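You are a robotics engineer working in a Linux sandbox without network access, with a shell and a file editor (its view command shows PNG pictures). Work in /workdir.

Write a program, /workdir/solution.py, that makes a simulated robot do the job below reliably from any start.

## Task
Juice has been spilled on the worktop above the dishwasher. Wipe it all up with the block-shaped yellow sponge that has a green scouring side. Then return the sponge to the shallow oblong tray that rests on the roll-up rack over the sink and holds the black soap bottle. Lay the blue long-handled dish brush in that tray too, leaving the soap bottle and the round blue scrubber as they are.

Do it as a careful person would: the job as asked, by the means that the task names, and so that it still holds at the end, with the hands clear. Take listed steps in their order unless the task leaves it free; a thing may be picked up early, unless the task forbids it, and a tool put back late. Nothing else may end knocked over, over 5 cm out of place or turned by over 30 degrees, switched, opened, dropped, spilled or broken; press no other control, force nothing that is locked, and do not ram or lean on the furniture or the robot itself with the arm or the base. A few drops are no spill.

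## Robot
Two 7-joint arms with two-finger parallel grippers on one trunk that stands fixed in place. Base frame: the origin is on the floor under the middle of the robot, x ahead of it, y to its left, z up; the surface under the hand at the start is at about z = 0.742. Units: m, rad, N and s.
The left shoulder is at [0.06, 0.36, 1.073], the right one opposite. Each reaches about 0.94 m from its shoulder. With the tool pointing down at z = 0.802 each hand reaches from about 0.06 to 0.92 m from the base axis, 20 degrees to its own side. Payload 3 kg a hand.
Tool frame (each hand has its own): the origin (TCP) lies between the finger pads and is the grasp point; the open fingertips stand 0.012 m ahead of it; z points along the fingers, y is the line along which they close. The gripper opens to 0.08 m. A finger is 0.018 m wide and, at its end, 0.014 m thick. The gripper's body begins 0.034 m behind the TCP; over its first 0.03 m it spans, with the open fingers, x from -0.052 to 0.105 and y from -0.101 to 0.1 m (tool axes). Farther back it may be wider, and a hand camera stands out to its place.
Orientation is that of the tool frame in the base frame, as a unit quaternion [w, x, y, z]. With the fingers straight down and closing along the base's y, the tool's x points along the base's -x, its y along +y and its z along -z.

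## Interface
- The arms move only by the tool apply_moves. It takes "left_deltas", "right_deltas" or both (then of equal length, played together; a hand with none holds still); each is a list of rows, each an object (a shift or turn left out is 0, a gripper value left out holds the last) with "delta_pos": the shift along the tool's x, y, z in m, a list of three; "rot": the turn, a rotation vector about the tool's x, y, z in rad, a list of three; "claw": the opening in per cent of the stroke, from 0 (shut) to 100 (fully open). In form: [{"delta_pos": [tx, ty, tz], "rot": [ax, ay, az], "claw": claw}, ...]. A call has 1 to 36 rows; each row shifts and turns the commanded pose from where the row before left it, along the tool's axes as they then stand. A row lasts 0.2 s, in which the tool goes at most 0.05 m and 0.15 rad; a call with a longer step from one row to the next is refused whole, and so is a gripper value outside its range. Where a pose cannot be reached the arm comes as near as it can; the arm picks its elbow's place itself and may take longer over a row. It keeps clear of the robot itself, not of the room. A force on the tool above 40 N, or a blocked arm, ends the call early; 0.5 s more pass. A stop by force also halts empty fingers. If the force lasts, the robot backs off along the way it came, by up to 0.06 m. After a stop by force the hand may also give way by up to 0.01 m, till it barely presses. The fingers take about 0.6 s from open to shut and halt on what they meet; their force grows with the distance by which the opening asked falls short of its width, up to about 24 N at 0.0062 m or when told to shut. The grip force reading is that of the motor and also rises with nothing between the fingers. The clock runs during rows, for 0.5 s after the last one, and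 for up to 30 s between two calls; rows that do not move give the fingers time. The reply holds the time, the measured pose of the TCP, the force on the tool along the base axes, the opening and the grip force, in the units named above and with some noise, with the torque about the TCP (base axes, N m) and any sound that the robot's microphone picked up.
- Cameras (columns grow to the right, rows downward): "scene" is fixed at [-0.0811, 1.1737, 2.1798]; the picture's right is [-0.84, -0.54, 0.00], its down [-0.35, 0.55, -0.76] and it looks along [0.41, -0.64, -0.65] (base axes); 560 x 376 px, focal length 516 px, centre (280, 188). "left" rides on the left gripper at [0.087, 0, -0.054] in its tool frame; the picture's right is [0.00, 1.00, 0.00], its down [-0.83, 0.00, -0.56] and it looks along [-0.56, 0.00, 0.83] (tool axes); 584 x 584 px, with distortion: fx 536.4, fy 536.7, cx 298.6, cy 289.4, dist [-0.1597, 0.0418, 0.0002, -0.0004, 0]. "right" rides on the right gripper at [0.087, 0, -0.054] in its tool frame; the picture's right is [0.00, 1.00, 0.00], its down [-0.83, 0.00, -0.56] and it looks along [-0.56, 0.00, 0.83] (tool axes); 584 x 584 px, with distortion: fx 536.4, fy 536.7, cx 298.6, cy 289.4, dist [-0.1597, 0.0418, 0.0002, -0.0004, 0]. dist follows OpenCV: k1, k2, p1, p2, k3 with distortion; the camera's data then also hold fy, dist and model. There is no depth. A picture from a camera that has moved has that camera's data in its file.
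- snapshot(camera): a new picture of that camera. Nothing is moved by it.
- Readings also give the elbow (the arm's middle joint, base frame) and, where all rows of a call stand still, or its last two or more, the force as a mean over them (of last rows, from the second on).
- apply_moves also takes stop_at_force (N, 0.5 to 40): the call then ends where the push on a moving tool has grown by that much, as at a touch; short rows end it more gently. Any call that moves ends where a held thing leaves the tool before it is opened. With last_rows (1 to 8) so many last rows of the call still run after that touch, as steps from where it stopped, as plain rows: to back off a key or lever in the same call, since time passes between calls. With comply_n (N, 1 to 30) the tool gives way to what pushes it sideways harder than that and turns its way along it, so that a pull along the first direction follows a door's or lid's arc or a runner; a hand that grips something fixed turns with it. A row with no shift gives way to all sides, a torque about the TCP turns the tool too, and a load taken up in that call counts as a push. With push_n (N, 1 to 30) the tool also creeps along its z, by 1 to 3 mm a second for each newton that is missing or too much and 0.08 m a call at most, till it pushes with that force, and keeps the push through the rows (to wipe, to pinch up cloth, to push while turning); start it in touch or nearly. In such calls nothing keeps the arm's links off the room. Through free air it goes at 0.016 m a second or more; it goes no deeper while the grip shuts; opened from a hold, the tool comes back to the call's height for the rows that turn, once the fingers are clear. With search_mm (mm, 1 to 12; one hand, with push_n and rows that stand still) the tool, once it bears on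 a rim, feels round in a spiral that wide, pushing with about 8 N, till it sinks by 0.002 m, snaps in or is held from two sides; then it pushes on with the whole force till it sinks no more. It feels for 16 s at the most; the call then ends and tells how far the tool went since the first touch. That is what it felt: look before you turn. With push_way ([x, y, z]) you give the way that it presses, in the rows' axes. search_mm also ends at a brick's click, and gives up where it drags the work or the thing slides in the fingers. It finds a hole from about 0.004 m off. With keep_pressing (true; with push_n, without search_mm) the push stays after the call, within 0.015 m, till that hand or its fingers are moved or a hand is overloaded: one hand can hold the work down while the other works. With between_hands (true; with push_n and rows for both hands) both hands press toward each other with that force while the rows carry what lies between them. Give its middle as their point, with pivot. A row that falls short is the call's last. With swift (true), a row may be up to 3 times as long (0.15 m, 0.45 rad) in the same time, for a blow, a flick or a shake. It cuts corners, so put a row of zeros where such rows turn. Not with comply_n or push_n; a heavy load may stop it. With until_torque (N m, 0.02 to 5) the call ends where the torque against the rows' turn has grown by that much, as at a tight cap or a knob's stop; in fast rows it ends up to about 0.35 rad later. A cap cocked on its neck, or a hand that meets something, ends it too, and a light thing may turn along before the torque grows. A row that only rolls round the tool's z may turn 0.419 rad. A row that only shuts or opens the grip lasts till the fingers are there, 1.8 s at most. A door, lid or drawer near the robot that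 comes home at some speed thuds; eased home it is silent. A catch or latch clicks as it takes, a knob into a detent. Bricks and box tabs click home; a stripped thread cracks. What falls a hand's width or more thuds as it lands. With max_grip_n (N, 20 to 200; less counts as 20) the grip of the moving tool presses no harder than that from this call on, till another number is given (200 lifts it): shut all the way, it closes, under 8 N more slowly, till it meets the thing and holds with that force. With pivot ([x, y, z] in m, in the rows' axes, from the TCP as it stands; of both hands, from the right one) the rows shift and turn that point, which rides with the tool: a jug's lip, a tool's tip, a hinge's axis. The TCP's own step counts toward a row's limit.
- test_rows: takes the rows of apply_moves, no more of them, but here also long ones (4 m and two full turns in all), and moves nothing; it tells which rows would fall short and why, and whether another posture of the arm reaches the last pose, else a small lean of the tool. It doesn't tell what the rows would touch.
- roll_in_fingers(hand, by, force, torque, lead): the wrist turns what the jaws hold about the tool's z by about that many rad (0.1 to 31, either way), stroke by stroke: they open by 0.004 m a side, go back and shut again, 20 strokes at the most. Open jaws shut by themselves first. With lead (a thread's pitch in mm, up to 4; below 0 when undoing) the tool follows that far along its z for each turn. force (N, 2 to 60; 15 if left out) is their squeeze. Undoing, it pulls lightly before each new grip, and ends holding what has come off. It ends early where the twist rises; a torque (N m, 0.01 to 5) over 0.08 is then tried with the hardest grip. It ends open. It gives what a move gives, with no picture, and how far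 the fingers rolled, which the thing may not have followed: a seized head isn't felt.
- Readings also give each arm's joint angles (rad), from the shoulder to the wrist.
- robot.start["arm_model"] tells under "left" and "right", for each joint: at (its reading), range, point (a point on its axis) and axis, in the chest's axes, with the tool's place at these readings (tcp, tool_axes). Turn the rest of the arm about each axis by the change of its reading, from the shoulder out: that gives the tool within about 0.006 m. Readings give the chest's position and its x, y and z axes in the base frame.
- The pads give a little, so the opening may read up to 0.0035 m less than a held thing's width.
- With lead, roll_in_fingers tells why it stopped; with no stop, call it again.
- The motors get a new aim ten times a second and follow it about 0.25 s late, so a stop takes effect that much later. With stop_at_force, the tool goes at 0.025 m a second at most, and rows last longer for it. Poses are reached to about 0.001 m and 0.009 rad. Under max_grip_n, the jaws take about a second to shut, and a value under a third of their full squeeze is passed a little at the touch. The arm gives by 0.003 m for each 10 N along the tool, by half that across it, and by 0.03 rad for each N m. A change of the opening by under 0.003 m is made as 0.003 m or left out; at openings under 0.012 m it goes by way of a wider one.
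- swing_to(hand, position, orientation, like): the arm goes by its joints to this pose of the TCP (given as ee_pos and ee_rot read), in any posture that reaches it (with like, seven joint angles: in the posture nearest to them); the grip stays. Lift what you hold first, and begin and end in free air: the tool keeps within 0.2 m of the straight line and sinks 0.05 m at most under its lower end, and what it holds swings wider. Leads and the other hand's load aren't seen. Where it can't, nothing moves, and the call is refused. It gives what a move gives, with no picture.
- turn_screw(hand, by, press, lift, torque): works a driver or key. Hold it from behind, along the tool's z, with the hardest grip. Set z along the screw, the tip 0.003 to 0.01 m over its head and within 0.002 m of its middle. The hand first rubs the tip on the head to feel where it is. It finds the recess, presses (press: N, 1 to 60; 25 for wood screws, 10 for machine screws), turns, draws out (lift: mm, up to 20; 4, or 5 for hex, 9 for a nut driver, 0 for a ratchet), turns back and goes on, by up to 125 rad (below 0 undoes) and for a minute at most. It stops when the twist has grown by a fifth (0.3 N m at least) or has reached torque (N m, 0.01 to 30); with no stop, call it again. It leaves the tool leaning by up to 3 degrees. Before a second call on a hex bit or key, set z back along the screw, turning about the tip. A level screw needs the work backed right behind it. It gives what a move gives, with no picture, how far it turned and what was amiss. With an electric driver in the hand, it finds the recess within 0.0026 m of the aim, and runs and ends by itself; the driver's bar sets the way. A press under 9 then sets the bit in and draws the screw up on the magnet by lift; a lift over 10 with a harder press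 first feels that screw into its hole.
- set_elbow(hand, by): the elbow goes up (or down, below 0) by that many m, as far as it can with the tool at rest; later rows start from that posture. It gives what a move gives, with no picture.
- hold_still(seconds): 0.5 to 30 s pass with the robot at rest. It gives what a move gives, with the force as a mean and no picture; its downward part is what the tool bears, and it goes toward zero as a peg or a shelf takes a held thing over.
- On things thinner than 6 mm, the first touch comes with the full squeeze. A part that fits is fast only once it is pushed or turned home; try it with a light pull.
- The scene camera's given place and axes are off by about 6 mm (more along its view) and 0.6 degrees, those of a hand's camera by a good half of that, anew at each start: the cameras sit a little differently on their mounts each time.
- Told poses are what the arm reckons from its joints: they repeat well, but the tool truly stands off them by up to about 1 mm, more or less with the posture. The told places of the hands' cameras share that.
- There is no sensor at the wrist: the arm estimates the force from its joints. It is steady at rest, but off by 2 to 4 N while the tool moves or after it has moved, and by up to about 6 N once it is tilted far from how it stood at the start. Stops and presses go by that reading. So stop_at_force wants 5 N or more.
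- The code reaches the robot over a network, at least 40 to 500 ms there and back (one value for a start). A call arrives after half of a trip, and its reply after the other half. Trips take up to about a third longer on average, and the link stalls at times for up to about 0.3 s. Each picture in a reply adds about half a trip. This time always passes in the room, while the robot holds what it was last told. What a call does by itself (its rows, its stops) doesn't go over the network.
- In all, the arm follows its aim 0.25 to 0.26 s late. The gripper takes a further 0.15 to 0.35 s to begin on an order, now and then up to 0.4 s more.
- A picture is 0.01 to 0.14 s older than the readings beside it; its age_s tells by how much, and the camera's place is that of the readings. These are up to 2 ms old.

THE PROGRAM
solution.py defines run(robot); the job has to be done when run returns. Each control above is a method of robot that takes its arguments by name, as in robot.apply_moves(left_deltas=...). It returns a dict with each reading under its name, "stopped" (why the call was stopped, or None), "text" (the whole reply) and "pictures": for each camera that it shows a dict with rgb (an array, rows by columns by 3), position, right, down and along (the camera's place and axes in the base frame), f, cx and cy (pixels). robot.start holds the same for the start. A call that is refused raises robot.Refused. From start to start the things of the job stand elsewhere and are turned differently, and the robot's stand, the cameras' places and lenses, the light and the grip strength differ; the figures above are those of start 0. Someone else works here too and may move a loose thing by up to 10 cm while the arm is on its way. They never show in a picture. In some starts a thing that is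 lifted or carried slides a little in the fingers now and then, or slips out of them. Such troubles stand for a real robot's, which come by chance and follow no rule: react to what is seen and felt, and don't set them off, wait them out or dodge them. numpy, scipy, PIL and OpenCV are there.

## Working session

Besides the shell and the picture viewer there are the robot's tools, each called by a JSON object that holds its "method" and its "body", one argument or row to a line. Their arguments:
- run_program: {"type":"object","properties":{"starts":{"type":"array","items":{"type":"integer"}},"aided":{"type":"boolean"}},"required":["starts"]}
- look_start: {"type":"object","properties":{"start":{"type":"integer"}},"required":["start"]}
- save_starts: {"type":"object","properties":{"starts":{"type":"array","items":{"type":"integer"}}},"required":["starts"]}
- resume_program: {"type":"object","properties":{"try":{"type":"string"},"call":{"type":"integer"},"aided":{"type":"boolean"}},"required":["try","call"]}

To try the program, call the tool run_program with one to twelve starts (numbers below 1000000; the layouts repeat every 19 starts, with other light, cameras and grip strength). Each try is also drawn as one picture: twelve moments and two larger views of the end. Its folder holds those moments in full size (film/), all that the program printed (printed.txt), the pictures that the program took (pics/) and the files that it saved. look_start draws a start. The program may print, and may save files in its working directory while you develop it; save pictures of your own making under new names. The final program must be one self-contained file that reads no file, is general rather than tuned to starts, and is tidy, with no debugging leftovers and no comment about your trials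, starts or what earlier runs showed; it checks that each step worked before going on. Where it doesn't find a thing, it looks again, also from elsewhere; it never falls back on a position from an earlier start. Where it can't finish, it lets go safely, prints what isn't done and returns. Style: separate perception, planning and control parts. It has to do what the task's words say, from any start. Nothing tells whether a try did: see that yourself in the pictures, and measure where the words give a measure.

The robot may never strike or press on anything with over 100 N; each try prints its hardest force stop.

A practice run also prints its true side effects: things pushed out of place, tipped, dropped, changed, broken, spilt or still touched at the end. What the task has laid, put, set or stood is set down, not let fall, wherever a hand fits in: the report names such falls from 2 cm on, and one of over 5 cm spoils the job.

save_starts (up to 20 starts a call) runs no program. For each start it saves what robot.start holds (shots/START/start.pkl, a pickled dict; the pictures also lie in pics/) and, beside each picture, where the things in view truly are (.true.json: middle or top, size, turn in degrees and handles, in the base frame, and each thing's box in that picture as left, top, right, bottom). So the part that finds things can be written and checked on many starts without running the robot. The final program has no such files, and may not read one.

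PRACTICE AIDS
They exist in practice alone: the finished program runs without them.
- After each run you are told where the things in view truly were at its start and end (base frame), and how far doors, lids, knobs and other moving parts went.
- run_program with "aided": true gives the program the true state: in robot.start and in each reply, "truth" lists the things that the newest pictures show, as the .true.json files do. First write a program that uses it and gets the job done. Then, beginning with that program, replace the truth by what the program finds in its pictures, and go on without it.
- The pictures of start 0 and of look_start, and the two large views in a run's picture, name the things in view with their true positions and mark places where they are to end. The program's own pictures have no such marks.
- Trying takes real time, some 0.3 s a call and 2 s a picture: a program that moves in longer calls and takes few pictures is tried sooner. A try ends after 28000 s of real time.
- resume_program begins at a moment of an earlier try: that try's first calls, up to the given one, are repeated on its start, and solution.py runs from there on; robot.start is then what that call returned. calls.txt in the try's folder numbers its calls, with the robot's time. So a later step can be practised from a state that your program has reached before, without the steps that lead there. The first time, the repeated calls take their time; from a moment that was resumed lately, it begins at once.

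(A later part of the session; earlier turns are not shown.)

```bash
cd /workdir; cat src/c_planning.py
```

```text
# ======================================================================================
# Planning
# ======================================================================================

HOVER = 0.09                # the hand looks at a thing from this far back before it takes it
CARRY_OPENING = 0.06
CARRY_LEVELS = np.array([0.03, 0.047, 0.06, 0.08, 0.135])       # of a held thing's underside, above the worktop
DROOP = {SPONGE: 0.0, BRUSH: 0.2}       # by this angle a held thing's far end may sink, so it is carried raised
APPROACH_PLAY, RELEASE_PLAY = 0.018, 0.005      # the least by which the fingers open wider than a thing
TURN_PER_METRE = 3.0        # a turn by this angle takes as long as a shift by a metre
RELAY_COST = 1.5            # costs have no unit; 1 is about one thing done at the edge of what is safe


def shortfall(value, least, plenty):
    """A cost that grows from 0 at plenty to 1 at least, and is infinite below that."""
    return np.where(value < least, np.inf, np.clip((plenty - value) / (plenty - least), 0, 1) ** 2)


def gaps(poses, points, solids, limit):
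    """For each pose and solid, the least distance of the carried points from it, up to the limit."""
    placed = transform(poses, points)
    low, high = placed.min(1), placed.max(1)
    result = np.full((len(poses), len(solids)), limit)
    for column, solid in enumerate(solids):
        rows = np.flatnonzero(((low < solid.high + limit) & (high > solid.low - limit)).all(1))
        near = placed[rows]
        i, j = np.nonzero(((near > solid.low - limit) & (near < solid.high + limit)).all(2))
        np.minimum.at(result[:, column], rows[i], solid.distance(near[i, j]))
    return result


def least_gap(poses, points, solids, limit):
    return gaps(poses, points, solids, limit).min(1, initial=limit)


def hand_gap(tools, opening, solids):
    """How near the hand comes to the solids as it enters or leaves each of these poses."""
    skin = hand_skin(round(min(opening, STROKE), 3))
    return np.minimum(*(least_gap(backed_off(tools, back), skin, solids, 0.012) for back in (0, HOVER)))


def crowding(tools, openings, solids):
    """The cost of bringing the hand into each of these poses, each with its own opening."""
    gap = np.zeros(len(tools))
    for opening in np.unique(openings):
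        gap[openings == opening] = hand_gap(tools[openings == opening], opening, solids)
    return shortfall(gap, 0.003, 0.012)


class Reach:
    """Where one arm can hold its hand, and the way that it takes between poses."""

    def __init__(self, start, hand):
        model = start["arm_model"][hand]
        joints, tool_axes = np.array(model["point"]), np.array(model["tool_axes"])
        self.shoulder = start["chest position"] + joints[0] @ np.array(start["chest axes"])
        self.span = np.linalg.norm(joints[3] - joints[1]) + np.linalg.norm(joints[4] - joints[3])
        to_wrist = tool_axes @ (joints[5] - model["tcp"])
        self.wrist_back, self.wrist_out = -to_wrist[2], np.hypot(*to_wrist[:2])
        twists = -np.sign(tool_axes[2] @ model["axis"][6]) * np.array(model["range"][6])
        self.mid_twist, self.max_twist = twists.mean(), np.ptp(twists) / 2
        outward = np.sign(self.shoulder[1])
        self.parking = make_pose(self.shoulder + [0.36, 0.08 * outward, 0.12], FINGERS_DOWN)

    def azimuth(self, point):
        return np.arctan2(point[1] - self.shoulder[1], point[0] - self.shoulder[0])

    def posture(self, tools):
        """The length that the arm has to spare, and the twist of its last joint."""
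        to_shoulder = np.einsum("...i,...ij->...j", self.shoulder - tools[..., :3, 3], tools[..., :3, :3])
        x, y, z = np.moveaxis(to_shoulder, -1, 0)
        slack = self.span - np.hypot(np.hypot(x, y) - self.wrist_out, z + self.wrist_back)
        return slack, wrapped(np.arctan2(y, x), self.mid_twist)

    def strain(self, tools):
        """The cost of holding the hand in each of these poses."""
        slack, twist = self.posture(tools)
        spare_twist = self.max_twist - np.abs(twist - self.mid_twist)
        return shortfall(slack, 0.012, 0.05) + shortfall(spare_twist, 0.2, 0.6) + 0.1 * np.abs(twist)

    def work_strain(self, tools):
        """The same for poses that the hand has to enter and leave."""
        return np.maximum(self.strain(tools), self.strain(backed_off(tools, HOVER)))

    def passable(self, tools):
        slack, twist = self.posture(tools)
        return slack.min() > 0.005 and np.abs(twist - self.mid_twist).max() < self.max_twist - 0.08

    def coordinates(self, tool):
        """Position, tilt and yaw, the yaw counted the way round that the wrist can turn."""
        w, x, y, z = np.roll(Rotation.from_matrix(tool[:3, :3] @ FINGERS_DOWN).as_quat(), 1)
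        yaw = wrapped(2 * np.arctan2(z, w), self.azimuth(tool[:3, 3]) + self.posture(tool)[1])
        tilt = Rotation.from_matrix(turn("z", -yaw) @ tool[:3, :3] @ FINGERS_DOWN).as_rotvec()
        return np.array([*tool[:3, 3], *tilt, yaw])

    def sweep(self, waypoints, step):
        """Poses at most a step apart along the waypoints; each inner waypoint comes twice."""
        keys = [self.coordinates(waypoint) for waypoint in waypoints]
        samples = []
        for start, end in zip(keys, keys[1:]):
            change = end - start
            length = max(np.linalg.norm(change[:3]), np.linalg.norm(change[3:]) / TURN_PER_METRE)
            samples.extend(np.linspace(start, end, int(length / step) + 2))
        samples = np.array(samples)
        poses = np.tile(np.eye(4), (len(samples), 1, 1))
        rotations = Rotation.from_rotvec(samples[:, 6:] * UP) * Rotation.from_rotvec(samples[:, 3:6])
        poses[:, :3, :3], poses[:, :3, 3] = rotations.as_matrix() @ FINGERS_DOWN, samples[:, :3]
        return poses


@dataclass
class Grasp:
    pose: np.ndarray        # of the tool, in the thing's frame
    width: float            # of the thing between the pads
    opening: float          # to ask of the fingers
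    force: float            # the least with which they have to press
    cost: float


def sponge_grasps(attitude):
    """Across its width, squeezed just enough to wipe with it."""
    _, half_width, top = np.abs(attitude) @ SPONGE_HALF
    for (depth, depth_cost), along, yaw, lean, roll in itertools.product(
            ((0.007, 0.0), (0.003, 0.3)), (0.0, -0.015, 0.015), (0.0, np.pi),
            np.arange(-2, 3) * 0.15, (0.0, -0.1, 0.1)):
        pose = make_pose(rotation=attitude.T) @ make_pose((along, 0, top - depth), hand_rotation(yaw, lean, roll))
        cost = depth_cost + 40 * abs(along) + 1.5 * abs(lean) + 8 * abs(roll)
        yield Grasp(pose, round(2 * half_width, 3), 1.26 * half_width, 4.0, cost)


def brush_grasps(attitude):
    """Best by its head, which gives the pads the most to bear on, or else by the thin round handle.

    Upright fingers are much preferred: slanted ones fling the brush aside if it slips.
    """
    head, across, level = turn("y", BRUSH_HEAD_LEAN), turn("z", np.pi / 2), (0.0,)
    sites = [((0.007, 0, 0.046), head, np.arange(-3, 4) * 0.3, level, 0.048, 0.0),
             ((0.005, 0, 0.024), head @ turn("x", np.pi) @ across, level, (-0.12, 0.0, 0.12), 0.048, 0.3)]
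    for side in (head @ turn("x", np.pi / 2), head @ turn("x", -np.pi / 2)):
        sites += [((0.005, 0, 0.029), side, level, level, 0.059, 0.0),
                  ((0.006, 0, 0.031) + 0.003 * attitude[2], side @ across, level, (-0.12, 0.0, 0.12), 0.048, 0.2)]
    for x, z, cost in ((0.047, 0.049, 1.5), (0.07, 0.047, 1.5), (0.1, 0.04, 2.5), (0.13, 0.031, 3.5)):
        sites.append(((x, 0, z) + 0.004 * attitude[2], attitude.T, level, np.arange(-3, 4) * 0.15, 0.015, cost))
    for point, frame, yaws, rolls, width, cost in sites:
        for way, yaw, lean, roll in itertools.product((0.0, np.pi), yaws, np.arange(-7, 8) * 0.11, rolls):
            rotation = frame @ hand_rotation(way + yaw, lean, roll)
            tilt = np.arccos(np.clip(-attitude[2] @ rotation[:, 2], -1, 1))
            if tilt < 0.8:
                yield Grasp(make_pose(point, rotation), width, width - 0.004, 8.0,
                            cost + 0.5 * abs(yaw) + 2 * tilt + 8 * tilt ** 2)


def grasps_for(shape, attitude):
    """The grasps at which only the pads touch the thing."""
    def is_clear(grasp):
        points = transform(np.linalg.inv(grasp.pose), shape.skin)
        solids = HAND_BODY + finger_solids(grasp.width + APPROACH_PLAY)
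        return min(solid.distance(points).min() for solid in solids) > 0.0035

    return list(filter(is_clear, (sponge_grasps if shape is SPONGE else brush_grasps)(attitude)))


@dataclass
class Places:
    """Poses in which a thing might be set down, and what speaks against each."""
    poses: np.ndarray
    costs: np.ndarray

    def cheapest(self, count):
        order = np.argsort(self.costs)[:count]
        order = order[np.isfinite(self.costs[order])]
        return Places(self.poses[order], self.costs[order])


@dataclass
class Plan:
    shape: Shape
    hand: str
    grasp: Grasp
    goal: np.ndarray
    cost: float
    strokes: list = field(default_factory=list)     # poses of the sponge to wipe through on the way


def resting_poses(shape, attitude, cores, yaws, support_z):
    """The shape at rest over each of these points in each of these yaws."""
    poses = np.repeat([shape.resting(np.zeros(2), turn("z", yaw) @ attitude, support_z) for yaw in yaws], len(cores), 0)
    poses[:, :2, 3] += np.tile(cores, (len(yaws), 1))
    return poses


class Planner:
    """Chooses viewpoints, grasps, places and routes from what is known of the kitchen."""

    def __init__(self, kitchen, reaches):
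        self.kitchen, self.reaches = kitchen, reaches

    # ---- routes and viewpoints

    def obstacles(self, hand, but=None):
        """What the hand has to avoid, with the other hand parked."""
        parkings = [reach.parking for other, reach in self.reaches.items() if other != hand]
        return self.kitchen.obstacles(but) + [solid.at(parking) for parking in parkings for solid in HAND_BODY]

    def is_clear(self, hand, route, skins, solids, margin):
        """Whether a route keeps the margin from everything.

        Less room will do only close to a start that has less, or in the lane that leads ahead to such a goal.
        """
        def room_asked(room_at_end, way_from_end):
            return np.maximum(room_at_end, np.minimum(room_at_end + 0.25 * way_from_end[:, None], 0.014))

        reach = self.reaches[hand]
        poses = reach.sweep(route, 0.015)
        from_start = np.linalg.norm(poses[:, :2, 3] - poses[0, :2, 3], axis=1)
        from_lane = np.maximum(np.abs(poses[:, 1, 3] - poses[-1, 1, 3]) - 0.015, 0)
        return reach.passable(poses) and all(
            (gap >= np.minimum(room_asked(gap[0], from_start), room_asked(gap[-1], from_lane)) - 0.004).all()
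            for gap in (gaps(poses, skin, solids, margin) for skin in skins))

    @staticmethod
    def detours(start, goal, raised_ends, pulls):
        """Routes that rise, draw back toward the robot, cross over, and do the reverse."""
        pairs = sorted(itertools.product(pulls, pulls), key=lambda pair: np.linalg.norm(pair, axis=1).sum())
        for (up, over), (start_pull, goal_pull) in itertools.product(raised_ends, pairs):
            inner = [up, shifted(up, start_pull), shifted(over, goal_pull), over]
            yield [start, *(pose for before, pose in zip([start, *inner], inner)
                            if not np.allclose(pose, before) and not np.allclose(pose, goal)), goal]

    def free_route(self, hand, start, goal):
        """Waypoints for the empty hand, or None."""
        heights = max(start[2, 3], goal[2, 3]) + np.array([0.0, 0.06, 0.15])
        raised_ends = [[shifted(end, (height - end[2, 3]) * UP) for end in (start, goal)] for height in heights]
        routes = self.detours(start, goal, [(start, goal), *raised_ends], np.outer((0.0, -0.08, -0.18), AHEAD))
        solids = self.obstacles(hand)
        return next((route for route in routes if self.is_clear(hand, route, [hand_skin(STROKE)], solids, 0.034)), None)

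    def fall_risk(self, shape, hold, route):
        """The cost of carrying a thing high up, or nearer to the worktop's edge than it starts and ends."""
        poses = np.array(route) @ hold
        ahead = transform(poses, shape.core)[:, 0] - self.kitchen.front_x
        heights = transform(poses, shape.corners)[..., 2].min(1) - self.kitchen.worktop_z
        if ahead.min() < min(0.0, ahead[0], ahead[-1]) - 0.001:
            return np.inf
        return 25 * round(max(heights.max() - 0.062, 0) + min(0.085, ahead[0], ahead[-1]) - min(0.085, ahead.min()), 3)

    def carry_route(self, hand, shape, hold, start, goal, max_risk=np.inf):
        """The safest waypoints for a held thing, or None; hold is its pose in the tool frame."""
        def raised(tool, level):
            poses = [shape.levelled(tool @ hold, level, share * DROOP[shape]) @ np.linalg.inv(hold)
                     for share in (1.0, 0.5, 0.0)]
            return next((pose for pose in poses if np.isfinite(self.reaches[hand].strain(pose))), poses[-1])

        raised_ends = [(raised(start, level), raised(goal, level)) for level in self.kitchen.worktop_z + CARRY_LEVELS
                       if level > shape.bottom(goal @ hold) + 0.014]
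        pulls = [(0.0, 0.0, 0.0), (-0.06, 0.0, 0.0), (-0.12, -0.015, 0.0), (-0.12, 0.015, 0.0), (-0.17, 0.0, 0.0)]
        rated = [(self.fall_risk(shape, hold, way), way) for way in self.detours(start, goal, raised_ends, pulls)]
        routes = [route for risk, route in sorted(rated, key=lambda item: item[0]) if risk < max_risk]
        return self.first_clear(hand, shape, hold, shape.attitude(start @ hold), routes)

    def kept_low(self, hand, shape, hold, route):
        """The route changed to keep to the lowest level for as long as it can, so that nothing can fall far."""
        dip = (self.kitchen.worktop_z + CARRY_LEVELS[0] - shape.bottom(route[1] @ hold)) * UP
        routes = ([route[0], *(shifted(pose, dip) for pose in [*route[1:leg], rise]), rise, *route[leg:]]
                  for leg in range(len(route) - 2, 1, -1)
                  for rise in self.reaches[hand].sweep(route[leg - 1:leg + 1], 0.025)[-2:0:-1])
        if dip[2] > -0.01:
            return route
        return self.first_clear(hand, shape, hold, shape.attitude(route[0] @ hold), routes) or route

    def first_clear(self, hand, shape, hold, attitude, routes):
        """The first route on which the hand and its load touch nothing, and a drooping load nothing loose; or None."""
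        drooped = (shape.skin - shape.core) @ attitude.T @ turn("y", -DROOP[shape]) @ attitude + shape.core
        skins, solids = [transform(hold, shape.skin), hand_skin(CARRY_OPENING)], self.obstacles(hand, but=shape)
        loose = self.kitchen.loose_solids(but=shape)
        return next((route for route in routes if self.is_clear(hand, route, skins, solids, 0.016)
                     and self.is_clear(hand, route, [transform(hold, drooped)], loose, 0.016)), None)

    def widest_opening(self, shape, tool, least):
        """The widest opening, from the least on, at which the fingers keep clear of all but the thing."""
        solids = self.kitchen.obstacles(but=shape)
        wanted = min(hand_gap(tool[None], least, solids)[0], 0.006)
        return next((opening for opening in np.arange(STROKE, least, -0.003)
                     if hand_gap(tool[None], opening, solids)[0] >= wanted), min(least, STROKE))

    def viewpoints(self, hand, target, distance):
        """Up to two poses in which the hand's camera looks at the target from different sides."""
        reach, solids, poses = self.reaches[hand], self.obstacles(hand), []
        for side in (-1, 1):
            for farther, lean, spread in itertools.product((0.0, 0.06, 0.12), (0.0, -0.25, 0.2, 0.4), (0.4, 0.2)):
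                rotation = hand_rotation(reach.azimuth(target) + side * spread, lean)
                pose = make_pose(target - rotation @ (CAMERA_AT + (distance + farther) * CAMERA_ALONG), rotation)
                if (pose[0, 3] > 0.32 and reach.strain(pose) < 0.3
                        and least_gap(pose[None], hand_skin(STROKE), solids, 0.05)[0] >= 0.04):
                    poses.append(pose)
                    break
        return poses

    # ---- places

    def tray_places(self, shape, attitude, solids, corner_liking=2.0):
        """Distinct places on the tray's floor, by the room left all round and their nearness to a front corner."""
        cores = plane_grid(np.zeros(3), TRAY_FLOOR_HALF - 0.02, 0.003).reshape(-1, 3)[:, :2]
        skews = (0.0,) if shape is SPONGE else np.arange(-7, 8) * 0.04
        ways = np.arange(4) * np.pi / 2 if shape is SPONGE else (0.0, np.pi)
        poses, rooms = [], []
        for way, skew in itertools.product(ways, skews):
            outline = ((shape.corners - shape.core) @ (turn("z", way + skew) @ attitude).T)[:, :2]
            room = (TRAY_FLOOR_HALF - np.maximum(cores + outline.max(0), -cores - outline.min(0))).min(1)
            poses.append(resting_poses(shape, attitude, cores[room > -0.001], [way + skew], 0.0))
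            rooms.append(room[room > -0.001])
        poses, room = np.concatenate(poses), np.concatenate(rooms)
        for skin, count in ((shape.skin[::16], 3000), (shape.skin, 800)):
            room = np.minimum(room, least_gap(self.kitchen.tray @ poses, skin, solids, 0.016))
            along, across, _ = transform(poses, shape.core).T
            costs = 3 * shortfall(room, -0.001, 0.016) + corner_liking * (0.2 + along - np.abs(across))
            keep = np.argsort(costs)[:count]
            poses, room, costs = poses[keep], room[keep], costs[keep]
        cells = np.column_stack([transform(poses, shape.core)[:, :2] // (0.011, 0.0029), poses[:, :2, 0].round()])
        distinct = np.unique(cells, axis=0, return_index=True)[1]
        return Places(self.kitchen.tray @ poses[distinct], costs[distinct]).cheapest(120)

    def final_places(self, shape, attitude):
        """Places in the tray; the sponge leaves all the room that it can for a brush that is still to come."""
        kitchen = self.kitchen
        places = self.tray_places(shape, attitude, kitchen.tray_contents() + kitchen.loose_solids(but=shape))
        if shape is SPONGE and not kitchen.in_tray(BRUSH):
            kept = self.tray_places(BRUSH, BRUSH.attitudes[0], kitchen.tray_contents(), corner_liking=60.0)
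            solids = [solid for pose in kept.poses[:1] for solid in BRUSH.solids(pose)]
            places.costs += 5 * shortfall(least_gap(places.poses, shape.skin, solids, 0.028), 0.0, 0.028)
        return places

    def worktop_places(self, shape, attitude, juice_room):
        """Places on the open worktop, away from where juice was seen."""
        kitchen = self.kitchen
        cores = plane_grid(*kitchen.worktop_area(), 0.03).reshape(-1, 3)[:, :2]
        poses = resting_poses(shape, attitude, cores, np.arange(12) * np.pi / 6, kitchen.worktop_z)
        poses = poses[transform(poses, shape.corners)[..., 0].min(1) > kitchen.front_x]
        skin = shape.skin[::4]
        costs = (shortfall(least_gap(poses, skin, kitchen.fixtures()[1:], 0.05), 0.02, 0.05)
                 + 2 * shortfall(least_gap(poses, skin, kitchen.loose_solids(but=shape), 0.11), 0.04, 0.11))
        if len(kitchen.juice):
            offsets = (0.002, 0, -0.1), (0, 0.002, 0.1), (0, 0, 0.1), (0, 0, -0.1)
            wet = Solid(*(kitchen.juice[::3] + offset for offset in offsets))
            costs += shortfall(least_gap(poses, skin, [wet], juice_room + 0.03), juice_room, juice_room + 0.03)
        return Places(poses, costs).cheapest(len(poses))

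    # ---- picking and placing

    def pick_costs(self, shape, grasps):
        """The cost of each grasp of the thing as it lies, a row for each hand."""
        tools = self.kitchen.things[shape] @ np.array([grasp.pose for grasp in grasps])
        costs, widths = np.transpose([(grasp.cost, grasp.width) for grasp in grasps])
        costs += crowding(tools, widths + APPROACH_PLAY, self.kitchen.obstacles(but=shape))
        return np.array([costs + self.reaches[hand].work_strain(tools) for hand in HANDS])

    def pairings(self, shape, grasps, pick_costs, places):
        """Plans that pair a hand and a grasp with a place, about the cheapest first; routes are not checked."""
        usable = np.flatnonzero(np.isfinite(pick_costs).any(0))
        tools = places.poses[:, None] @ np.array([grasp.pose for grasp in grasps])[usable]
        openings = np.array([grasp.width + RELEASE_PLAY for grasp in grasps])[usable]
        costs = np.array([picks[usable] + places.costs[:, None] + self.reaches[hand].work_strain(tools)
                          for hand, picks in zip(HANDS, pick_costs)])
        order = np.argsort(costs, axis=None)[:min(np.isfinite(costs).sum(), 15000)]
        solids, waiting = self.kitchen.obstacles(but=shape), []
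        for first in range(0, len(order), 600):
            batch = hands, spots, holds = np.unravel_index(order[first:first + 600], costs.shape)
            totals = costs[batch] + crowding(tools[spots, holds], openings[holds], solids)
            waiting += [Plan(shape, HANDS[hands[i]], grasps[usable[holds[i]]], places.poses[spots[i]], totals[i])
                        for i in np.flatnonzero(np.isfinite(totals))]
            waiting.sort(key=lambda plan: plan.cost)
            while waiting and waiting[0].cost < costs[batch].max() + 0.3:
                yield waiting.pop(0)
        yield from waiting

    def best_routable(self, plans, start, bound=np.inf):
        """The plan that is cheapest together with its route from the start, if one costs less than the bound."""
        best, tried = None, []
        for plan in itertools.takewhile(lambda plan: plan.cost < bound - 0.2 and len(tried) < 30, plans):
            key = plan.hand, id(plan.grasp)
            if tried.count(key) < 2:
                tried.append(key)
                hold = np.linalg.inv(plan.grasp.pose)
                route = self.carry_route(plan.hand, plan.shape, hold, start @ plan.grasp.pose,
                                         plan.goal @ plan.grasp.pose, bound - plan.cost)
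                if route:
                    plan.cost += self.fall_risk(plan.shape, hold, route)
                    best, bound = plan, plan.cost
        return best

    def finishes(self, shape, grasps, final_places):
        """For some hands and grasps, the cheapest plan to lay the thing in the tray, wherever it comes from."""
        free_picks = np.tile([grasp.cost for grasp in grasps], (len(HANDS), 1))
        plans = {}
        for plan in itertools.islice(self.pairings(shape, grasps, free_picks, final_places), 600):
            plans.setdefault((plan.hand, id(plan.grasp)), plan)
        return list(plans.values())

    def relay_places(self, shape, attitude, finishes, origin, juice_room):
        """Places on the worktop, by the way there and by how well a hand gets the thing from them into the tray."""
        places = self.worktop_places(shape, attitude, juice_room)
        onward = np.full(len(places.costs), 20.0)
        for plan in finishes:
            strain = self.reaches[plan.hand].work_strain(places.poses @ plan.grasp.pose)
            onward = np.minimum(onward, plan.cost + strain + 1.5 * self.travel(places.poses, plan.goal))
        for best in np.argsort(onward + places.costs)[:1]:
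            by_way_of_best = onward[best] + 2 * RELAY_COST + 6 * self.travel(places.poses, places.poses[best])
            onward = np.minimum(onward, by_way_of_best)
        costs = places.costs + onward + self.travel(places.poses, origin)
        order = np.argsort(costs)
        keep = np.concatenate([order[:300], order[300::11]])
        return Places(places.poses[keep], costs[keep])

    @staticmethod
    def travel(poses, other):
        """A small cost for the way from each pose to another."""
        turned = np.arccos(np.clip(poses[:, :3, 0] @ other[:3, 0], -1, 1))
        return np.linalg.norm(poses[:, :3, 3] - other[:3, 3], axis=1) + 0.05 * turned

    def choices(self, shape):
        pose = self.kitchen.things[shape]
        attitude = shape.attitude(pose)
        grasps = grasps_for(shape, attitude)
        return pose, attitude, grasps, self.pick_costs(shape, grasps), self.final_places(shape, attitude)

    def toward_tray(self, shape):
        """The next move of a thing: into the tray, or to where a hand can take it there; None if there is none."""
        pose, attitude, grasps, picks, finals = self.choices(shape)
        finishes = self.finishes(shape, grasps, finals)
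        if not finishes:
            return None
        relays = self.relay_places(shape, attitude, finishes, pose, 0.015)
        relays.costs += RELAY_COST + 3 * shortfall(self.travel(relays.poses, pose), 0.03, 0.1)
        relay = self.best_routable(self.pairings(shape, grasps, picks, relays), pose)
        finals.costs += self.travel(finals.poses, pose)
        bound = relay.cost if relay else np.inf
        return self.best_routable(self.pairings(shape, grasps, picks, finals), pose, bound) or relay

    def out_of_the_way(self, shape):
        """A move of a thing to well away from the juice and the other thing, or None."""
        pose, attitude, grasps, picks, finals = self.choices(shape)
        places = self.relay_places(shape, attitude, self.finishes(shape, grasps, finals), pose, 0.1)
        return self.best_routable(self.pairings(shape, grasps, picks, places), pose)

    def making_room(self, shape):
        """For a thing that has no way into the tray, a move that may open one, or None."""
        if shape is SPONGE or self.kitchen.tray_overhang(transform(self.kitchen.things[BRUSH], BRUSH.core)) < 0:
            plan = self.out_of_the_way(BRUSH)
        else:
            pose, _, grasps, picks, finals = self.choices(SPONGE)
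            plan = self.best_routable(self.pairings(SPONGE, grasps, picks, finals), pose)
        return plan if plan and distance_between(plan.goal, self.kitchen.things[plan.shape]) > 0.006 else None

    def has_footing(self, shape, pose):
        """Whether a thing that is lowered straight down meets only the worktop, the rack or the tray."""
        kitchen = self.kitchen
        lowered = shifted(pose, (kitchen.floor_z - shape.bottom(pose)) * UP)
        solids = kitchen.tray_contents() + kitchen.loose_solids(but=shape)
        return least_gap(lowered[None], shape.skin, solids, 0.01)[0] > -0.002

    def nearest_rest(self, hand, shape, hold, tool):
        """A route on which a held thing gets to the open worktop, or None."""
        places = self.worktop_places(shape, shape.attitude(tool @ hold), 0.015)
        tools = places.poses @ np.linalg.inv(hold)
        places.costs += self.reaches[hand].work_strain(tools) + 10 * self.travel(places.poses, tool @ hold)
        goals = places.cheapest(8).poses @ np.linalg.inv(hold)
        routes = (self.carry_route(hand, shape, hold, tool, goal) for goal in goals)
        return next(filter(None, routes), None)

    # ---- wiping

    def strokes(self, juice, attitude, yaw, sense):
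        """Poses of the sponge that sweep it broadside over all the juice, lane by lane and along the middle."""
        overlap, overshoot = 0.025, 0.04
        local = juice[:, :2] @ turn("z", yaw)[:2, :2]
        (left, near), (right, far) = local.min(0), local.max(0)
        middle, spread = (left + right) / 2, max((right - left) / 2 + overlap - SPONGE_HALF[0], 0.008)
        lanes = [*np.linspace(middle - spread, middle + spread, int(2 * spread / 0.05) + 2), middle]
        ends = (near - overshoot, far + overshoot)[::sense]
        return [SPONGE.resting(turn("z", yaw)[:2, :2] @ (lane, end), turn("z", yaw) @ attitude, self.kitchen.worktop_z)
                for lane in lanes for end in ends]

    def wiping(self, juice):
        """A plan to take the sponge, wipe over the juice and set the sponge down beside it, or None."""
        kitchen = self.kitchen
        pose, attitude, grasps, picks, finals = self.choices(SPONGE)
        solids = kitchen.obstacles(but=SPONGE)[1:]
        options = []
        for index in np.argsort(picks, axis=None)[:12]:
            row, column = np.unravel_index(index, picks.shape)
            if picks[row, column] > 1.5:
                break
            reach, grasp = self.reaches[HANDS[row]], grasps[column]
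            skin = np.vstack([hand_skin(STROKE), transform(np.linalg.inv(grasp.pose), SPONGE.skin)])
            for yaw in np.arange(12) * np.pi / 6:
                strokes = self.strokes(juice, attitude, yaw, 1)
                tools = reach.sweep([stroke @ grasp.pose for stroke in strokes], 0.04)
                to_edge = transform(np.array(strokes), SPONGE.corners)[..., 0].min() - kitchen.front_x
                cost = (picks[row, column] + reach.strain(tools).max() + shortfall(to_edge, -0.04, 0.01)
                        + 2 * shortfall(least_gap(tools, skin, solids, 0.04).min(), 0.008, 0.04))
                options.append((cost, row, column, yaw))
        finishes = self.finishes(SPONGE, grasps, finals)
        for cost, row, column, yaw in sorted(option for option in options if np.isfinite(option[0]))[:8]:
            strokes = min((self.strokes(juice, attitude, yaw, sense) for sense in (1, -1)),
                          key=lambda strokes: distance_between(strokes[0], pose))
            only = np.full(picks.shape, np.inf)
            only[row, column] = cost
            rests = self.relay_places(SPONGE, attitude, finishes, strokes[-1], 0.015)
            plan = self.best_routable(self.pairings(SPONGE, grasps, only, rests), strokes[-1])
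            if plan and self.best_routable([Plan(SPONGE, plan.hand, plan.grasp, strokes[0], cost)], pose):
                plan.strokes = strokes
                return plan
        return None
```

```bash
cd /workdir; cat src/e_job.py
```

```text
# ======================================================================================
# The job
# ======================================================================================

CLOSE_VIEW, WIDE_VIEW = 0.3, 0.45       # distances from which the hands look
SET_DOWN_FROM = 0.016


class Stuck(Exception):
    """The job cannot be carried on."""


class Job:
    def __init__(self, robot):
        self.robot = robot
        self.kitchen = Kitchen()
        self.arms = {hand: Arm(robot, hand) for hand in HANDS}
        self.planner = Planner(self.kitchen, {hand: arm.reach for hand, arm in self.arms.items()})
        self.heights = {}                   # of the worktop, as told by the first measurement of each thing
        self.unsure = {SPONGE, BRUSH}       # things whose place has to be measured anew
        self.juice_left = None              # points at which juice was last seen
        self.underway = None                # the plan whose thing the fingers stand around or hold

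    # ---- getting about

    def travel(self, arm, goal):
        if not arm.is_at(goal):
            route = self.planner.free_route(arm.hand, arm.pose, goal)
            if route is None:
                raise Setback(f"no clear way for the {arm.hand} hand")
            arm.move(route[1:], FAST)

    def use(self, hand):
        """The arm, once the other one is out of its way."""
        for other in self.arms.values():
            if other.hand != hand:
                self.travel(other, other.reach.parking)
        return self.arms[hand]

    # ---- looking

    def look_at(self, target, distance):
        """Views of a point from two sides, by the hand that is best placed for it."""
        def remoteness(hand):
            arm = self.arms[hand]
            return np.linalg.norm(target - arm.reach.shoulder) + 0.15 * arm.is_at(arm.reach.parking)

        options = [(hand, self.planner.viewpoints(hand, target, distance)) for hand in sorted(HANDS, key=remoteness)]
        hand, poses = max(options, key=lambda option: len(option[1]))
        arm, views = self.use(hand), []
        poses.sort(key=lambda pose: distance_between(pose, arm.pose) + 0.1 * angle_between(pose, arm.pose))
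        for pose in poses:
            self.travel(arm, pose)
            views.append(arm.look())
        return views

    def search_points(self):
        """Points whose wide views together cover the worktop and the rack."""
        kitchen = self.kitchen
        return [np.array([kitchen.front_x + ahead, kitchen.sink_y + aside, kitchen.worktop_z])
                for ahead, aside in ((0.22, 0.3), (0.25, 0.02), (0.25, 0.55), (0.4, 0.25), (0.15, -0.2), (0.05, 0.3))]

    def without_scrubber(self, views):
        for view in views:
            view.hide(SCRUBBER.outlines(self.kitchen.scrubber), 8)
        return views

    def note_height(self, shape, pose):
        kitchen = self.kitchen
        support_z = kitchen.support_z(transform(pose, shape.core))
        self.heights.setdefault(shape, kitchen.worktop_z + shape.height_above(pose, support_z))
        kitchen.worktop_z = float(np.median(list(self.heights.values())))

    def start_views(self):
        start = self.robot.start
        hand_views = [arm.camera.view(start, arm.pose, arm.opening) for arm in self.arms.values()]
        return [View(start["pictures"]["scene"]), *hand_views]

    def lookouts(self):
        """Views from high up and near the robot, for when nothing is known yet."""
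        for hand, yaw, lean in itertools.product(("right", "left"), (0.0, 0.6, -0.6), (0.2, -0.1)):
            arm = self.use(hand)
            self.travel(arm, make_pose(arm.reach.shoulder * [1, 0.5, 1] + [0.42, 0, 0.2], hand_rotation(yaw, lean)))
            yield [arm.look()]

    def find_tray(self, start_views):
        """Find the scrubber roughly, then look at the tray around it."""
        kitchen = self.kitchen
        for views in itertools.chain([start_views], self.lookouts()):
            rough = spot(SCRUBBER, views, kitchen.floor_z, lambda point: 0.4 < point[0] < 1.2 and abs(point[1]) < 0.6)
            if rough:
                kitchen.scrubber, kitchen.tray = rough.pose, make_pose(rough.pose[:3, 3])
                kitchen.lay_out()
                if self.measure_tray():
                    kitchen.lay_out()
                    return
        raise Stuck("the tray was not found")

    def measure_tray(self):
        """Measure the tray and what stands in it; returns whether that worked."""
        kitchen = self.kitchen
        for distance in (0.36, 0.44):
            views = self.look_at(transform(kitchen.tray, -0.04 * AHEAD), distance)
            for view in views if BRUSH in kitchen.things else []:
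                view.hide(BRUSH.outlines(kitchen.things[BRUSH]), 4)
            scrubber = measure(SCRUBBER, views, kitchen.floor_z, lambda point: kitchen.tray_overhang(point) < 0.1)
            if scrubber is None or scrubber.match < FAIR_MATCH[SCRUBBER]:
                continue
            self.note_height(SCRUBBER, scrubber.pose)
            scrubber = settle(SCRUBBER, views, scrubber, kitchen.floor_z)
            tray = find_tray(views, scrubber.pose[:3, 3], kitchen.floor_z)
            if tray.match > 0.08:
                kitchen.scrubber, kitchen.tray = scrubber.pose, tray.pose
                kitchen.bottle = find_bottle(views, tray.pose)
                return True
        return False

    def locate(self, shape):
        """Measure a thing where it was last seen; where it is not there, search for it."""
        kitchen = self.kitchen
        last = kitchen.things.get(shape)
        target = None if last is None else transform(last, shape.middle)
        lookouts = self.search_points() if last is None else [target, *self.search_points()]
        for _ in range(14):
            if target is None:
                if not lookouts:
                    break
                views = self.without_scrubber(self.look_at(lookouts.pop(0), WIDE_VIEW))
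                rough = spot(shape, views, kitchen.worktop_z, kitchen.within_bounds)
                target = rough and transform(rough.pose, shape.middle)
                continue
            target[2] = kitchen.support_z(target) + 0.02
            views = self.without_scrubber(self.look_at(target, CLOSE_VIEW))
            for view in views if shape is SPONGE else []:
                view.hide_pixels(view.mask(BRUSH), 4)
            sighting = measure(shape, views, kitchen.support_z(target), kitchen.within_bounds)
            if sighting is None or sighting.match < 0.4:
                target = None
                continue
            middle = transform(sighting.pose, shape.middle)
            if np.linalg.norm((middle - target)[:2]) > 0.06:
                target = middle
            elif sighting.match < FAIR_MATCH[shape] or not kitchen.has_room_for(shape, sighting.pose):
                target = None
            else:
                self.note_height(shape, sighting.pose)
                support_z = kitchen.support_z(transform(sighting.pose, shape.core))
                kitchen.things[shape] = settle(shape, views, sighting, support_z).pose
                self.unsure.discard(shape)
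                return
        raise Stuck(f"the {shape.name} was not found")

    def survey(self):
        """Find the tray, the spill, the brush and the sponge; returns whether all were found."""
        kitchen = self.kitchen
        start_views = self.start_views()
        self.find_tray(start_views)
        views = []
        for point in self.search_points():
            pair = self.without_scrubber(self.look_at(point, WIDE_VIEW))
            views += pair
            kitchen.juice = find_juice(pair, kitchen.worktop_area(), 1e-4)
            if len(kitchen.juice):
                break
        else:
            return False
        self.juice_left = kitchen.juice
        kitchen.towel_stand = find_towel_stand(views + start_views[:1], kitchen.worktop_area())
        for shape in (BRUSH, SPONGE):
            rough = spot(shape, views, kitchen.worktop_z, kitchen.within_bounds)
            if rough:
                kitchen.things[shape] = rough.pose
        self.locate(BRUSH)
        self.locate(SPONGE)
        return True

    def look_for_juice(self):
        """Note the juice that two close views show in and around the spill."""
        kitchen = self.kitchen
        low, high = kitchen.juice.min(0), kitchen.juice.max(0)
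        middle = np.array([*(low + high)[:2] / 2, kitchen.worktop_z])
        half = (high - low)[:2] / 2 + 0.07
        half[0] = min(half[0], middle[0] - kitchen.front_x + 0.02)
        views = self.look_at(middle, CLOSE_VIEW)
        if not views:
            raise Setback("the spill could not be looked at")
        for view in views:
            view.hide([corners for shape, pose in kitchen.things.items() for corners in shape.outlines(pose)], 12)
        self.juice_left = find_juice(views, (middle, half), 1.5e-5)

    # ---- handling

    def confirm(self, arm, shape, tolerance):
        """The thing's pose as the nearing hand sees it, if it still lies where it lay."""
        known = self.kitchen.things[shape]
        sighting = fit(shape, self.without_scrubber([arm.look()]), known, UNDER_HAND[shape], stiffness=0.2)
        moved = np.linalg.norm(transform(sighting.pose - known, shape.core))
        turned = angle_between(sighting.pose, known)
        if sighting.match < 0.5 or moved > tolerance or turned > 0.3:
            raise Setback(f"the {shape.name} is not where it was")
        return sighting.pose if moved > 0.005 or turned > 0.12 else known

    def take(self, plan):
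        """Close in on the thing, checking on the way that it still lies there, and grip it."""
        shape, grasp, things = plan.shape, plan.grasp, self.kitchen.things
        arm = self.use(plan.hand)
        self.unsure.add(shape)
        self.travel(arm, backed_off(things[shape] @ grasp.pose, HOVER))
        things[shape] = self.confirm(arm, shape, 0.02)
        tool, self.underway = things[shape] @ grasp.pose, plan
        arm.open_to(self.planner.widest_opening(shape, tool, grasp.width + APPROACH_PLAY))
        arm.move([backed_off(tool, 0.035)], CAREFUL)
        self.confirm(arm, shape, 0.012)
        arm.move([tool], CAREFUL, stop_at_force=10)
        arm.grip(grasp.opening, grasp.force)
        if not arm.grips_something():
            raise Setback(f"the fingers missed the {shape.name}")
        load = HoldWatch(shape, np.linalg.inv(grasp.pose), arm.look(), arm.pose)
        if load.lost_track or np.linalg.norm(transform(load.seen.pose - load.hold, shape.core)) > 0.015:
            raise Setback(f"the {shape.name} does not sit in the fingers as planned")
        arm.load = load

    def has_slid(self, arm):
        slid = arm.load.update(arm.look(), arm.pose)
        if arm.load.lost_track or not arm.grips_something():
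            raise Setback(f"the {arm.load.shape.name} no longer sits in the fingers as it did")
        return slid

    def carry(self, arm, goal):
        """Bring the held thing to rest at the goal, without letting go."""
        load, route = arm.load, None
        for _ in range(24):
            if route is None:
                route = self.planner.carry_route(
                    arm.hand, load.shape, load.hold, arm.pose, goal @ np.linalg.inv(load.hold))
                if route is None:
                    raise Setback(f"no clear way to carry the {load.shape.name}")
                route = self.planner.kept_low(arm.hand, load.shape, load.hold, route)
                route = [*route[1:-1], shifted(route[-1], SET_DOWN_FROM * UP)]
            arm.move([route.pop(0)], STEADY)
            if self.has_slid(arm):
                route = None
            elif not route:
                if not arm.lower(SET_DOWN_FROM):
                    raise Setback(f"the {load.shape.name} met nothing to rest on")
                return
        raise Setback(f"the {load.shape.name} keeps sliding in the fingers")

    def release(self):
        """Open the fingers as wide as there is room for, and draw them back."""
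        plan, arm = self.underway, self.arms[self.underway.hand]
        if arm.load:
            self.kitchen.things[plan.shape] = arm.pose @ arm.load.hold
            arm.load = None
        arm.open_to(self.planner.widest_opening(plan.shape, arm.pose, plan.grasp.width + RELEASE_PLAY))
        arm.back_off()
        arm.open_to(STROKE)
        self.underway = None

    def carry_out(self, plan):
        arm = self.arms[plan.hand]
        self.take(plan)
        if plan.strokes:
            self.carry(arm, plan.strokes[0])
            for stroke in plan.strokes[1:]:
                arm.rub((stroke @ np.linalg.inv(arm.load.hold))[:3, 3])
            self.has_slid(arm)
        self.carry(arm, plan.goal)
        self.release()
        self.locate(plan.shape)

    def set_down_nearby(self, arm):
        load = arm.load
        if not self.planner.has_footing(load.shape, arm.pose @ load.hold):
            route = self.planner.nearest_rest(arm.hand, load.shape, load.hold, arm.pose)
            try:
                for waypoint in route[1:-1] if route else []:
                    arm.move([waypoint], STEADY)
            except Setback as setback:
                print(f"while setting down: {setback}")
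        if arm.grips_something():
            arm.lower(max(load.shape.bottom(arm.pose @ load.hold) - self.kitchen.worktop_z, 0.0) + 0.02)

    def let_go(self):
        """Set down whatever is still held, as near as is safe, and lift the hand clear."""
        if self.underway:
            arm = self.arms[self.underway.hand]
            if arm.load and arm.grips_something():
                self.set_down_nearby(arm)
            self.release()

    def persist(self, step, tries, complaint):
        """Repeat a step until it reports success; after a setback, let go and look afresh."""
        for _ in range(tries):
            try:
                self.let_go()
                if self.juice_left is not None:
                    for shape in list(self.unsure):
                        self.locate(shape)
                if step():
                    return
            except Setback as setback:
                print(f"trying again: {setback}")
        raise Stuck(complaint)

    # ---- the steps

    def wipe_up(self):
        def step():
            if len(self.juice_left):
                plan = self.planner.wiping(self.juice_left) or self.planner.out_of_the_way(BRUSH)
                if plan is None:
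                    raise Stuck("there is no safe way to wipe")
                self.carry_out(plan)
                if plan.strokes:
                    self.look_for_juice()
            return len(self.juice_left) == 0

        self.persist(step, 8, "the juice could not be wiped up")

    def put_in_tray(self, shape):
        def step():
            if not self.kitchen.in_tray(shape):
                self.measure_tray()
                plan = self.planner.toward_tray(shape) or self.planner.making_room(shape)
                if plan is None:
                    raise Stuck(f"there is no safe way to move the {shape.name}")
                self.carry_out(plan)
            return self.kitchen.in_tray(shape)

        self.persist(step, 16, f"the {shape.name} could not be laid in the tray")

    def inspect(self):
        """Look at the tray, what lies in it and the worktop once more."""
        if not self.measure_tray():
            return False
        self.locate(SPONGE)
        self.look_for_juice()
        return True

    def work(self):
        self.persist(self.survey, 3, "no juice was found on the worktop")
        for _ in range(3):
            self.wipe_up()
            self.put_in_tray(SPONGE)
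            self.put_in_tray(BRUSH)
            self.persist(self.inspect, 3, "the result could not be checked")
            if not self.undone():
                return

    def park(self):
        for arm in self.arms.values():
            self.travel(arm, arm.reach.parking)

    def undone(self):
        wiped = self.juice_left is not None and len(self.juice_left) == 0
        return ([] if wiped else ["wiping up the juice"]) + [
            f"laying the {shape.name} in the tray" for shape in (SPONGE, BRUSH)
            if shape in self.unsure or not self.kitchen.in_tray(shape)]


def run(robot):
    job = Job(robot)
    try:
        job.work()
    except Stuck as reason:
        print(f"giving up: {reason}")
    try:
        job.let_go()
        job.park()
    except Setback as setback:
        print(f"the hands could not be parked: {setback}")
    undone = job.undone()
    if undone:
        print("not done: " + "; ".join(undone))
    else:
        print("done: the juice is wiped up, the sponge and the brush lie in the tray")
```

```bash
cd /workdir; cat src/a_geometry.py
```

```text
"""Wipe up spilled juice with the sponge, then lay the sponge and the dish brush in the tray.

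Parts: geometry and shapes, perception, planning, control, and the job that ties them together.
Lengths are in metres, angles in radians; poses are 4 x 4 matrices in the base frame.
"""
import itertools
from dataclasses import dataclass, field
from functools import cached_property, lru_cache

import cv2
import numpy as np
from scipy import ndimage
from scipy.optimize import least_squares
from scipy.spatial import ConvexHull
from scipy.spatial.transform import Rotation

# ======================================================================================
# Geometry and shapes
# ======================================================================================

UP = np.array([0.0, 0.0, 1.0])
AHEAD = np.array([1.0, 0.0, 0.0])

HANDS = ("left", "right")
FINGERS_DOWN = np.diag([-1.0, 1.0, -1.0])
STROKE = 0.08
CAMERA_AT = np.array([0.087, 0.0, -0.054])      # in the tool frame
CAMERA_ALONG = np.array([-0.56, 0.0, 0.83])

USUAL_WORKTOP_HEIGHT = 0.915        # first guess only; the height is measured in each run
USABLE_WORKTOP_DEPTH = 0.53         # from the wall, with a safe margin to the front edge
RACK_ABOVE_WORKTOP = 0.014
TRAY_HALF = np.array([0.185, 0.091])
TRAY_FLOOR_HALF = np.array([0.174, 0.080])
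TRAY_FLOOR_ABOVE_WORKTOP = 0.017
TRAY_DEPTH = 0.015
SPONGE_HALF = np.array([0.055, 0.033, 0.014])
BRUSH_HEAD_LEAN = 0.093
SCRUBBER_RADIUS, SCRUBBER_HEIGHT = 0.054, 0.098
BOTTLE_RADIUS, BOTTLE_HEIGHT = 0.045, 0.24
TOWEL_STAND_RADIUS, TOWEL_STAND_HEIGHT = 0.075, 0.32


def turn(axis, angle):
    return Rotation.from_rotvec(angle * np.eye(3)["xyz".index(axis)]).as_matrix()


def make_pose(position=(0.0, 0.0, 0.0), rotation=np.eye(3)):
    pose = np.eye(4)
    pose[:3, :3], pose[:3, 3] = rotation, position
    return pose


def transform(pose, points):
    """Points carried by one pose, or by each of a stack of poses."""
    moved = np.atleast_2d(points) @ np.swapaxes(pose[..., :3, :3], -1, -2) + pose[..., None, :3, 3]
    return moved[..., 0, :] if np.ndim(points) == 1 else moved


def shifted(pose, offset):
    return make_pose(pose[:3, 3] + offset, pose[:3, :3])


def backed_off(pose, distance):
    """A tool pose, or each of a stack, drawn back along its fingers."""
    return pose @ make_pose(-distance * UP)


def hand_rotation(yaw, lean=0.0, roll=0.0):
    """Fingers down, the camera looking toward the yaw; a positive lean points the fingers that way too."""
    return turn("z", yaw) @ turn("x", roll) @ turn("y", -lean) @ FINGERS_DOWN


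def tool_pose(reading, hand):
    w, x, y, z = reading[f"{hand}_ee_rot"]
    return make_pose(reading[f"{hand}_ee_pos"], Rotation.from_quat([x, y, z, w]).as_matrix())


def heading(pose):
    return np.arctan2(pose[1, 0], pose[0, 0])


def wrapped(angle, middle=0.0):
    return (angle - middle + np.pi) % (2 * np.pi) - np.pi + middle


def angle_between(pose, other):
    return Rotation.from_matrix(pose[:3, :3].T @ other[:3, :3]).magnitude()


def distance_between(pose, other):
    return np.linalg.norm(pose[:3, 3] - other[:3, 3])


def ring(centre, radius, pitch=0.0, count=16):
    """A circle whose axis leans from z toward x by pitch."""
    angles = np.linspace(0, 2 * np.pi, count, endpoint=False)
    flat = radius * np.column_stack([np.cos(angles), np.sin(angles), np.zeros(count)])
    return flat @ turn("y", pitch).T + centre


class Solid:
    """A convex body: the hull of its corner points."""

    def __init__(self, *corners):
        self.corners = np.vstack(corners)
        hull = ConvexHull(self.corners)
        self.triangles = hull.simplices
        self.planes = np.unique(hull.equations.round(6), axis=0)
        self.low, self.high = self.corners.min(0), self.corners.max(0)

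    def at(self, pose):
        return Solid(transform(pose, self.corners))

    def distance(self, points):
        """A lower bound of each point's distance from the body, negative inside."""
        return (points @ self.planes[:, :3].T + self.planes[:, 3]).max(-1)

    def skin(self, spacing):
        """The corners, and points spread over the faces."""
        weights = np.array([(i, j, 24 - i - j) for i in range(25) for j in range(25 - i)]) / 24
        dense = (weights @ self.corners[self.triangles]).reshape(-1, 3)
        keep = np.unique(np.floor(dense / spacing), axis=0, return_index=True)[1]
        return np.vstack([self.corners, dense[keep]])


def box(xs, ys, zs):
    return Solid(list(itertools.product(xs, ys, zs)))


def cylinder(foot, radius, height):
    return Solid(ring(foot, radius), ring(foot + height * UP, radius))


class Shape:
    """A thing made of convex parts. Each attitude is a rotation in which it lies at rest."""

    def __init__(self, name, parts, core, attitudes=(np.eye(3),), period=2 * np.pi):
        self.name, self.parts = name, parts
        self.core = np.array(core)          # middle of its bulkiest part
        self.attitudes = attitudes
        self.period = period                # the turn about z after which it looks the same
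        self.corners = np.vstack([part.corners for part in parts])
        self.skin = np.vstack([part.skin(0.016) for part in parts])
        self.middle = (self.corners.min(0) + self.corners.max(0)) / 2
        self.radius = np.linalg.norm(self.corners - self.middle, axis=1).max()

    def resting(self, core_xy, rotation, support_z):
        """Its pose with this rotation, the core over core_xy and the lowest point on the support."""
        height = support_z - (self.corners @ rotation[2]).min()
        return make_pose([*(core_xy - (rotation @ self.core)[:2]), height], rotation)

    def levelled(self, pose, support_z, pitch=0.0):
        """The nearest pose of rest on the support, or that pose with its x end raised by the pitch."""
        rotation = turn("z", heading(pose)) @ turn("y", -pitch) @ self.attitude(pose)
        return self.resting(transform(pose, self.core)[:2], rotation, support_z)

    def height_above(self, pose, support_z):
        """How much higher its core is than it would be at rest on the support."""
        return transform(pose - self.levelled(pose, support_z), self.core)[2]

    def attitude(self, pose):
        """The attitude of rest that is nearest to the pose."""
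        return max(self.attitudes, key=lambda attitude: attitude[2] @ pose[2, :3])

    def bottom(self, pose):
        return transform(pose, self.corners)[:, 2].min()

    def solids(self, pose):
        return [part.at(pose) for part in self.parts]

    def outlines(self, pose):
        return [transform(pose, part.corners) for part in self.parts]

    def displacement(self, pose, other):
        """How far the point that moves most lies apart in two poses."""
        return np.linalg.norm(transform(pose, self.corners) - transform(other, self.corners), axis=1).max()


def sponge_shape():
    """Origin in the middle, x along its length."""
    rounding = 0.011
    centres = np.array(list(itertools.product((-1, 1), repeat=3))) * (SPONGE_HALF - [rounding, rounding, 0])
    points = np.vstack([ring(centre, rounding - 0.001, count=12) for centre in centres])
    return Shape("sponge", [Solid(points[ConvexHull(points).vertices])], (0, 0, 0),
                 attitudes=[turn("x", roll) for roll in (0.0, np.pi / 2, -np.pi / 2)], period=np.pi)


def brush_shape():
    """Standing on its bristles: origin under the head, x along the handle."""
    def head(height, radius):
        return ring(0.003 * UP + height * turn("y", BRUSH_HEAD_LEAN)[:, 2], radius, BRUSH_HEAD_LEAN)

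    spine = [(0.012, 0.054, 0.007, 0.0), (0.078, 0.049, 0.0065, 0.2), (0.116, 0.038, 0.0068, 0.35),
             (0.173, 0.0125, 0.0058, 0.45), (0.188, 0.004, 0.0035, 0.5)]
    sections = [ring((x, 0, z), radius, np.pi / 2 + slope, 8) for x, z, radius, slope in spine]
    parts = [Solid(head(0.0, 0.029), head(0.039, 0.021)),
             Solid(head(0.039, 0.0235), head(0.049, 0.023), head(0.054, 0.014)),
             Solid(*sections[0:2]), Solid(*sections[1:3]), Solid(*sections[2:5])]
    toppled = [turn("y", pitch) @ turn("x", side * roll) for roll, pitch in ((1.63, 0.12), (2.7, 0.1))
               for side in (-1, 1)]
    return Shape("dish brush", parts, (0.003, 0, 0.033), attitudes=[np.eye(3), *toppled])


def scrubber_shape():
    """Origin under the middle, x along its loop handle."""
    body = Solid(ring((0, 0, 0), 0.049, count=24), ring((0, 0, 0.046), 0.053, count=24))
    loop = Solid([(x, y, z) for y in (-0.008, 0.008) for side in (-1, 1)
                  for x, z in ((0.047 * side, 0.05), (0.045 * side, 0.075), (0.028 * side, 0.094))])
    return Shape("scrubber", [body, loop], (0, 0, 0.04), period=np.pi)


SPONGE, BRUSH, SCRUBBER = sponge_shape(), brush_shape(), scrubber_shape()


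@lru_cache(maxsize=64)
def finger_solids(opening, swell=0.0):
    """The two fingers in the tool frame."""
    return [Solid([(x, side * y, z) for x in (-0.009 - swell, 0.009 + swell)
                   for z, thickness in ((0.012 + swell, 0.014), (-0.034, 0.026))
                   for y in (opening / 2 - swell, opening / 2 + thickness + swell)])
            for side in (-1, 1)]


HAND_BODY = [box((-0.052, 0.035), (-0.101, 0.101), (-0.1, -0.034)),
             box((0.0, 0.105), (-0.035, 0.035), (-0.08, -0.034)),
             cylinder(-0.26 * UP, 0.06, 0.16)]


@lru_cache(maxsize=None)
def hand_skin(opening):
    return np.vstack([solid.skin(0.012) for solid in finger_solids(opening)]
                     + [solid.skin(0.022) for solid in HAND_BODY])
```

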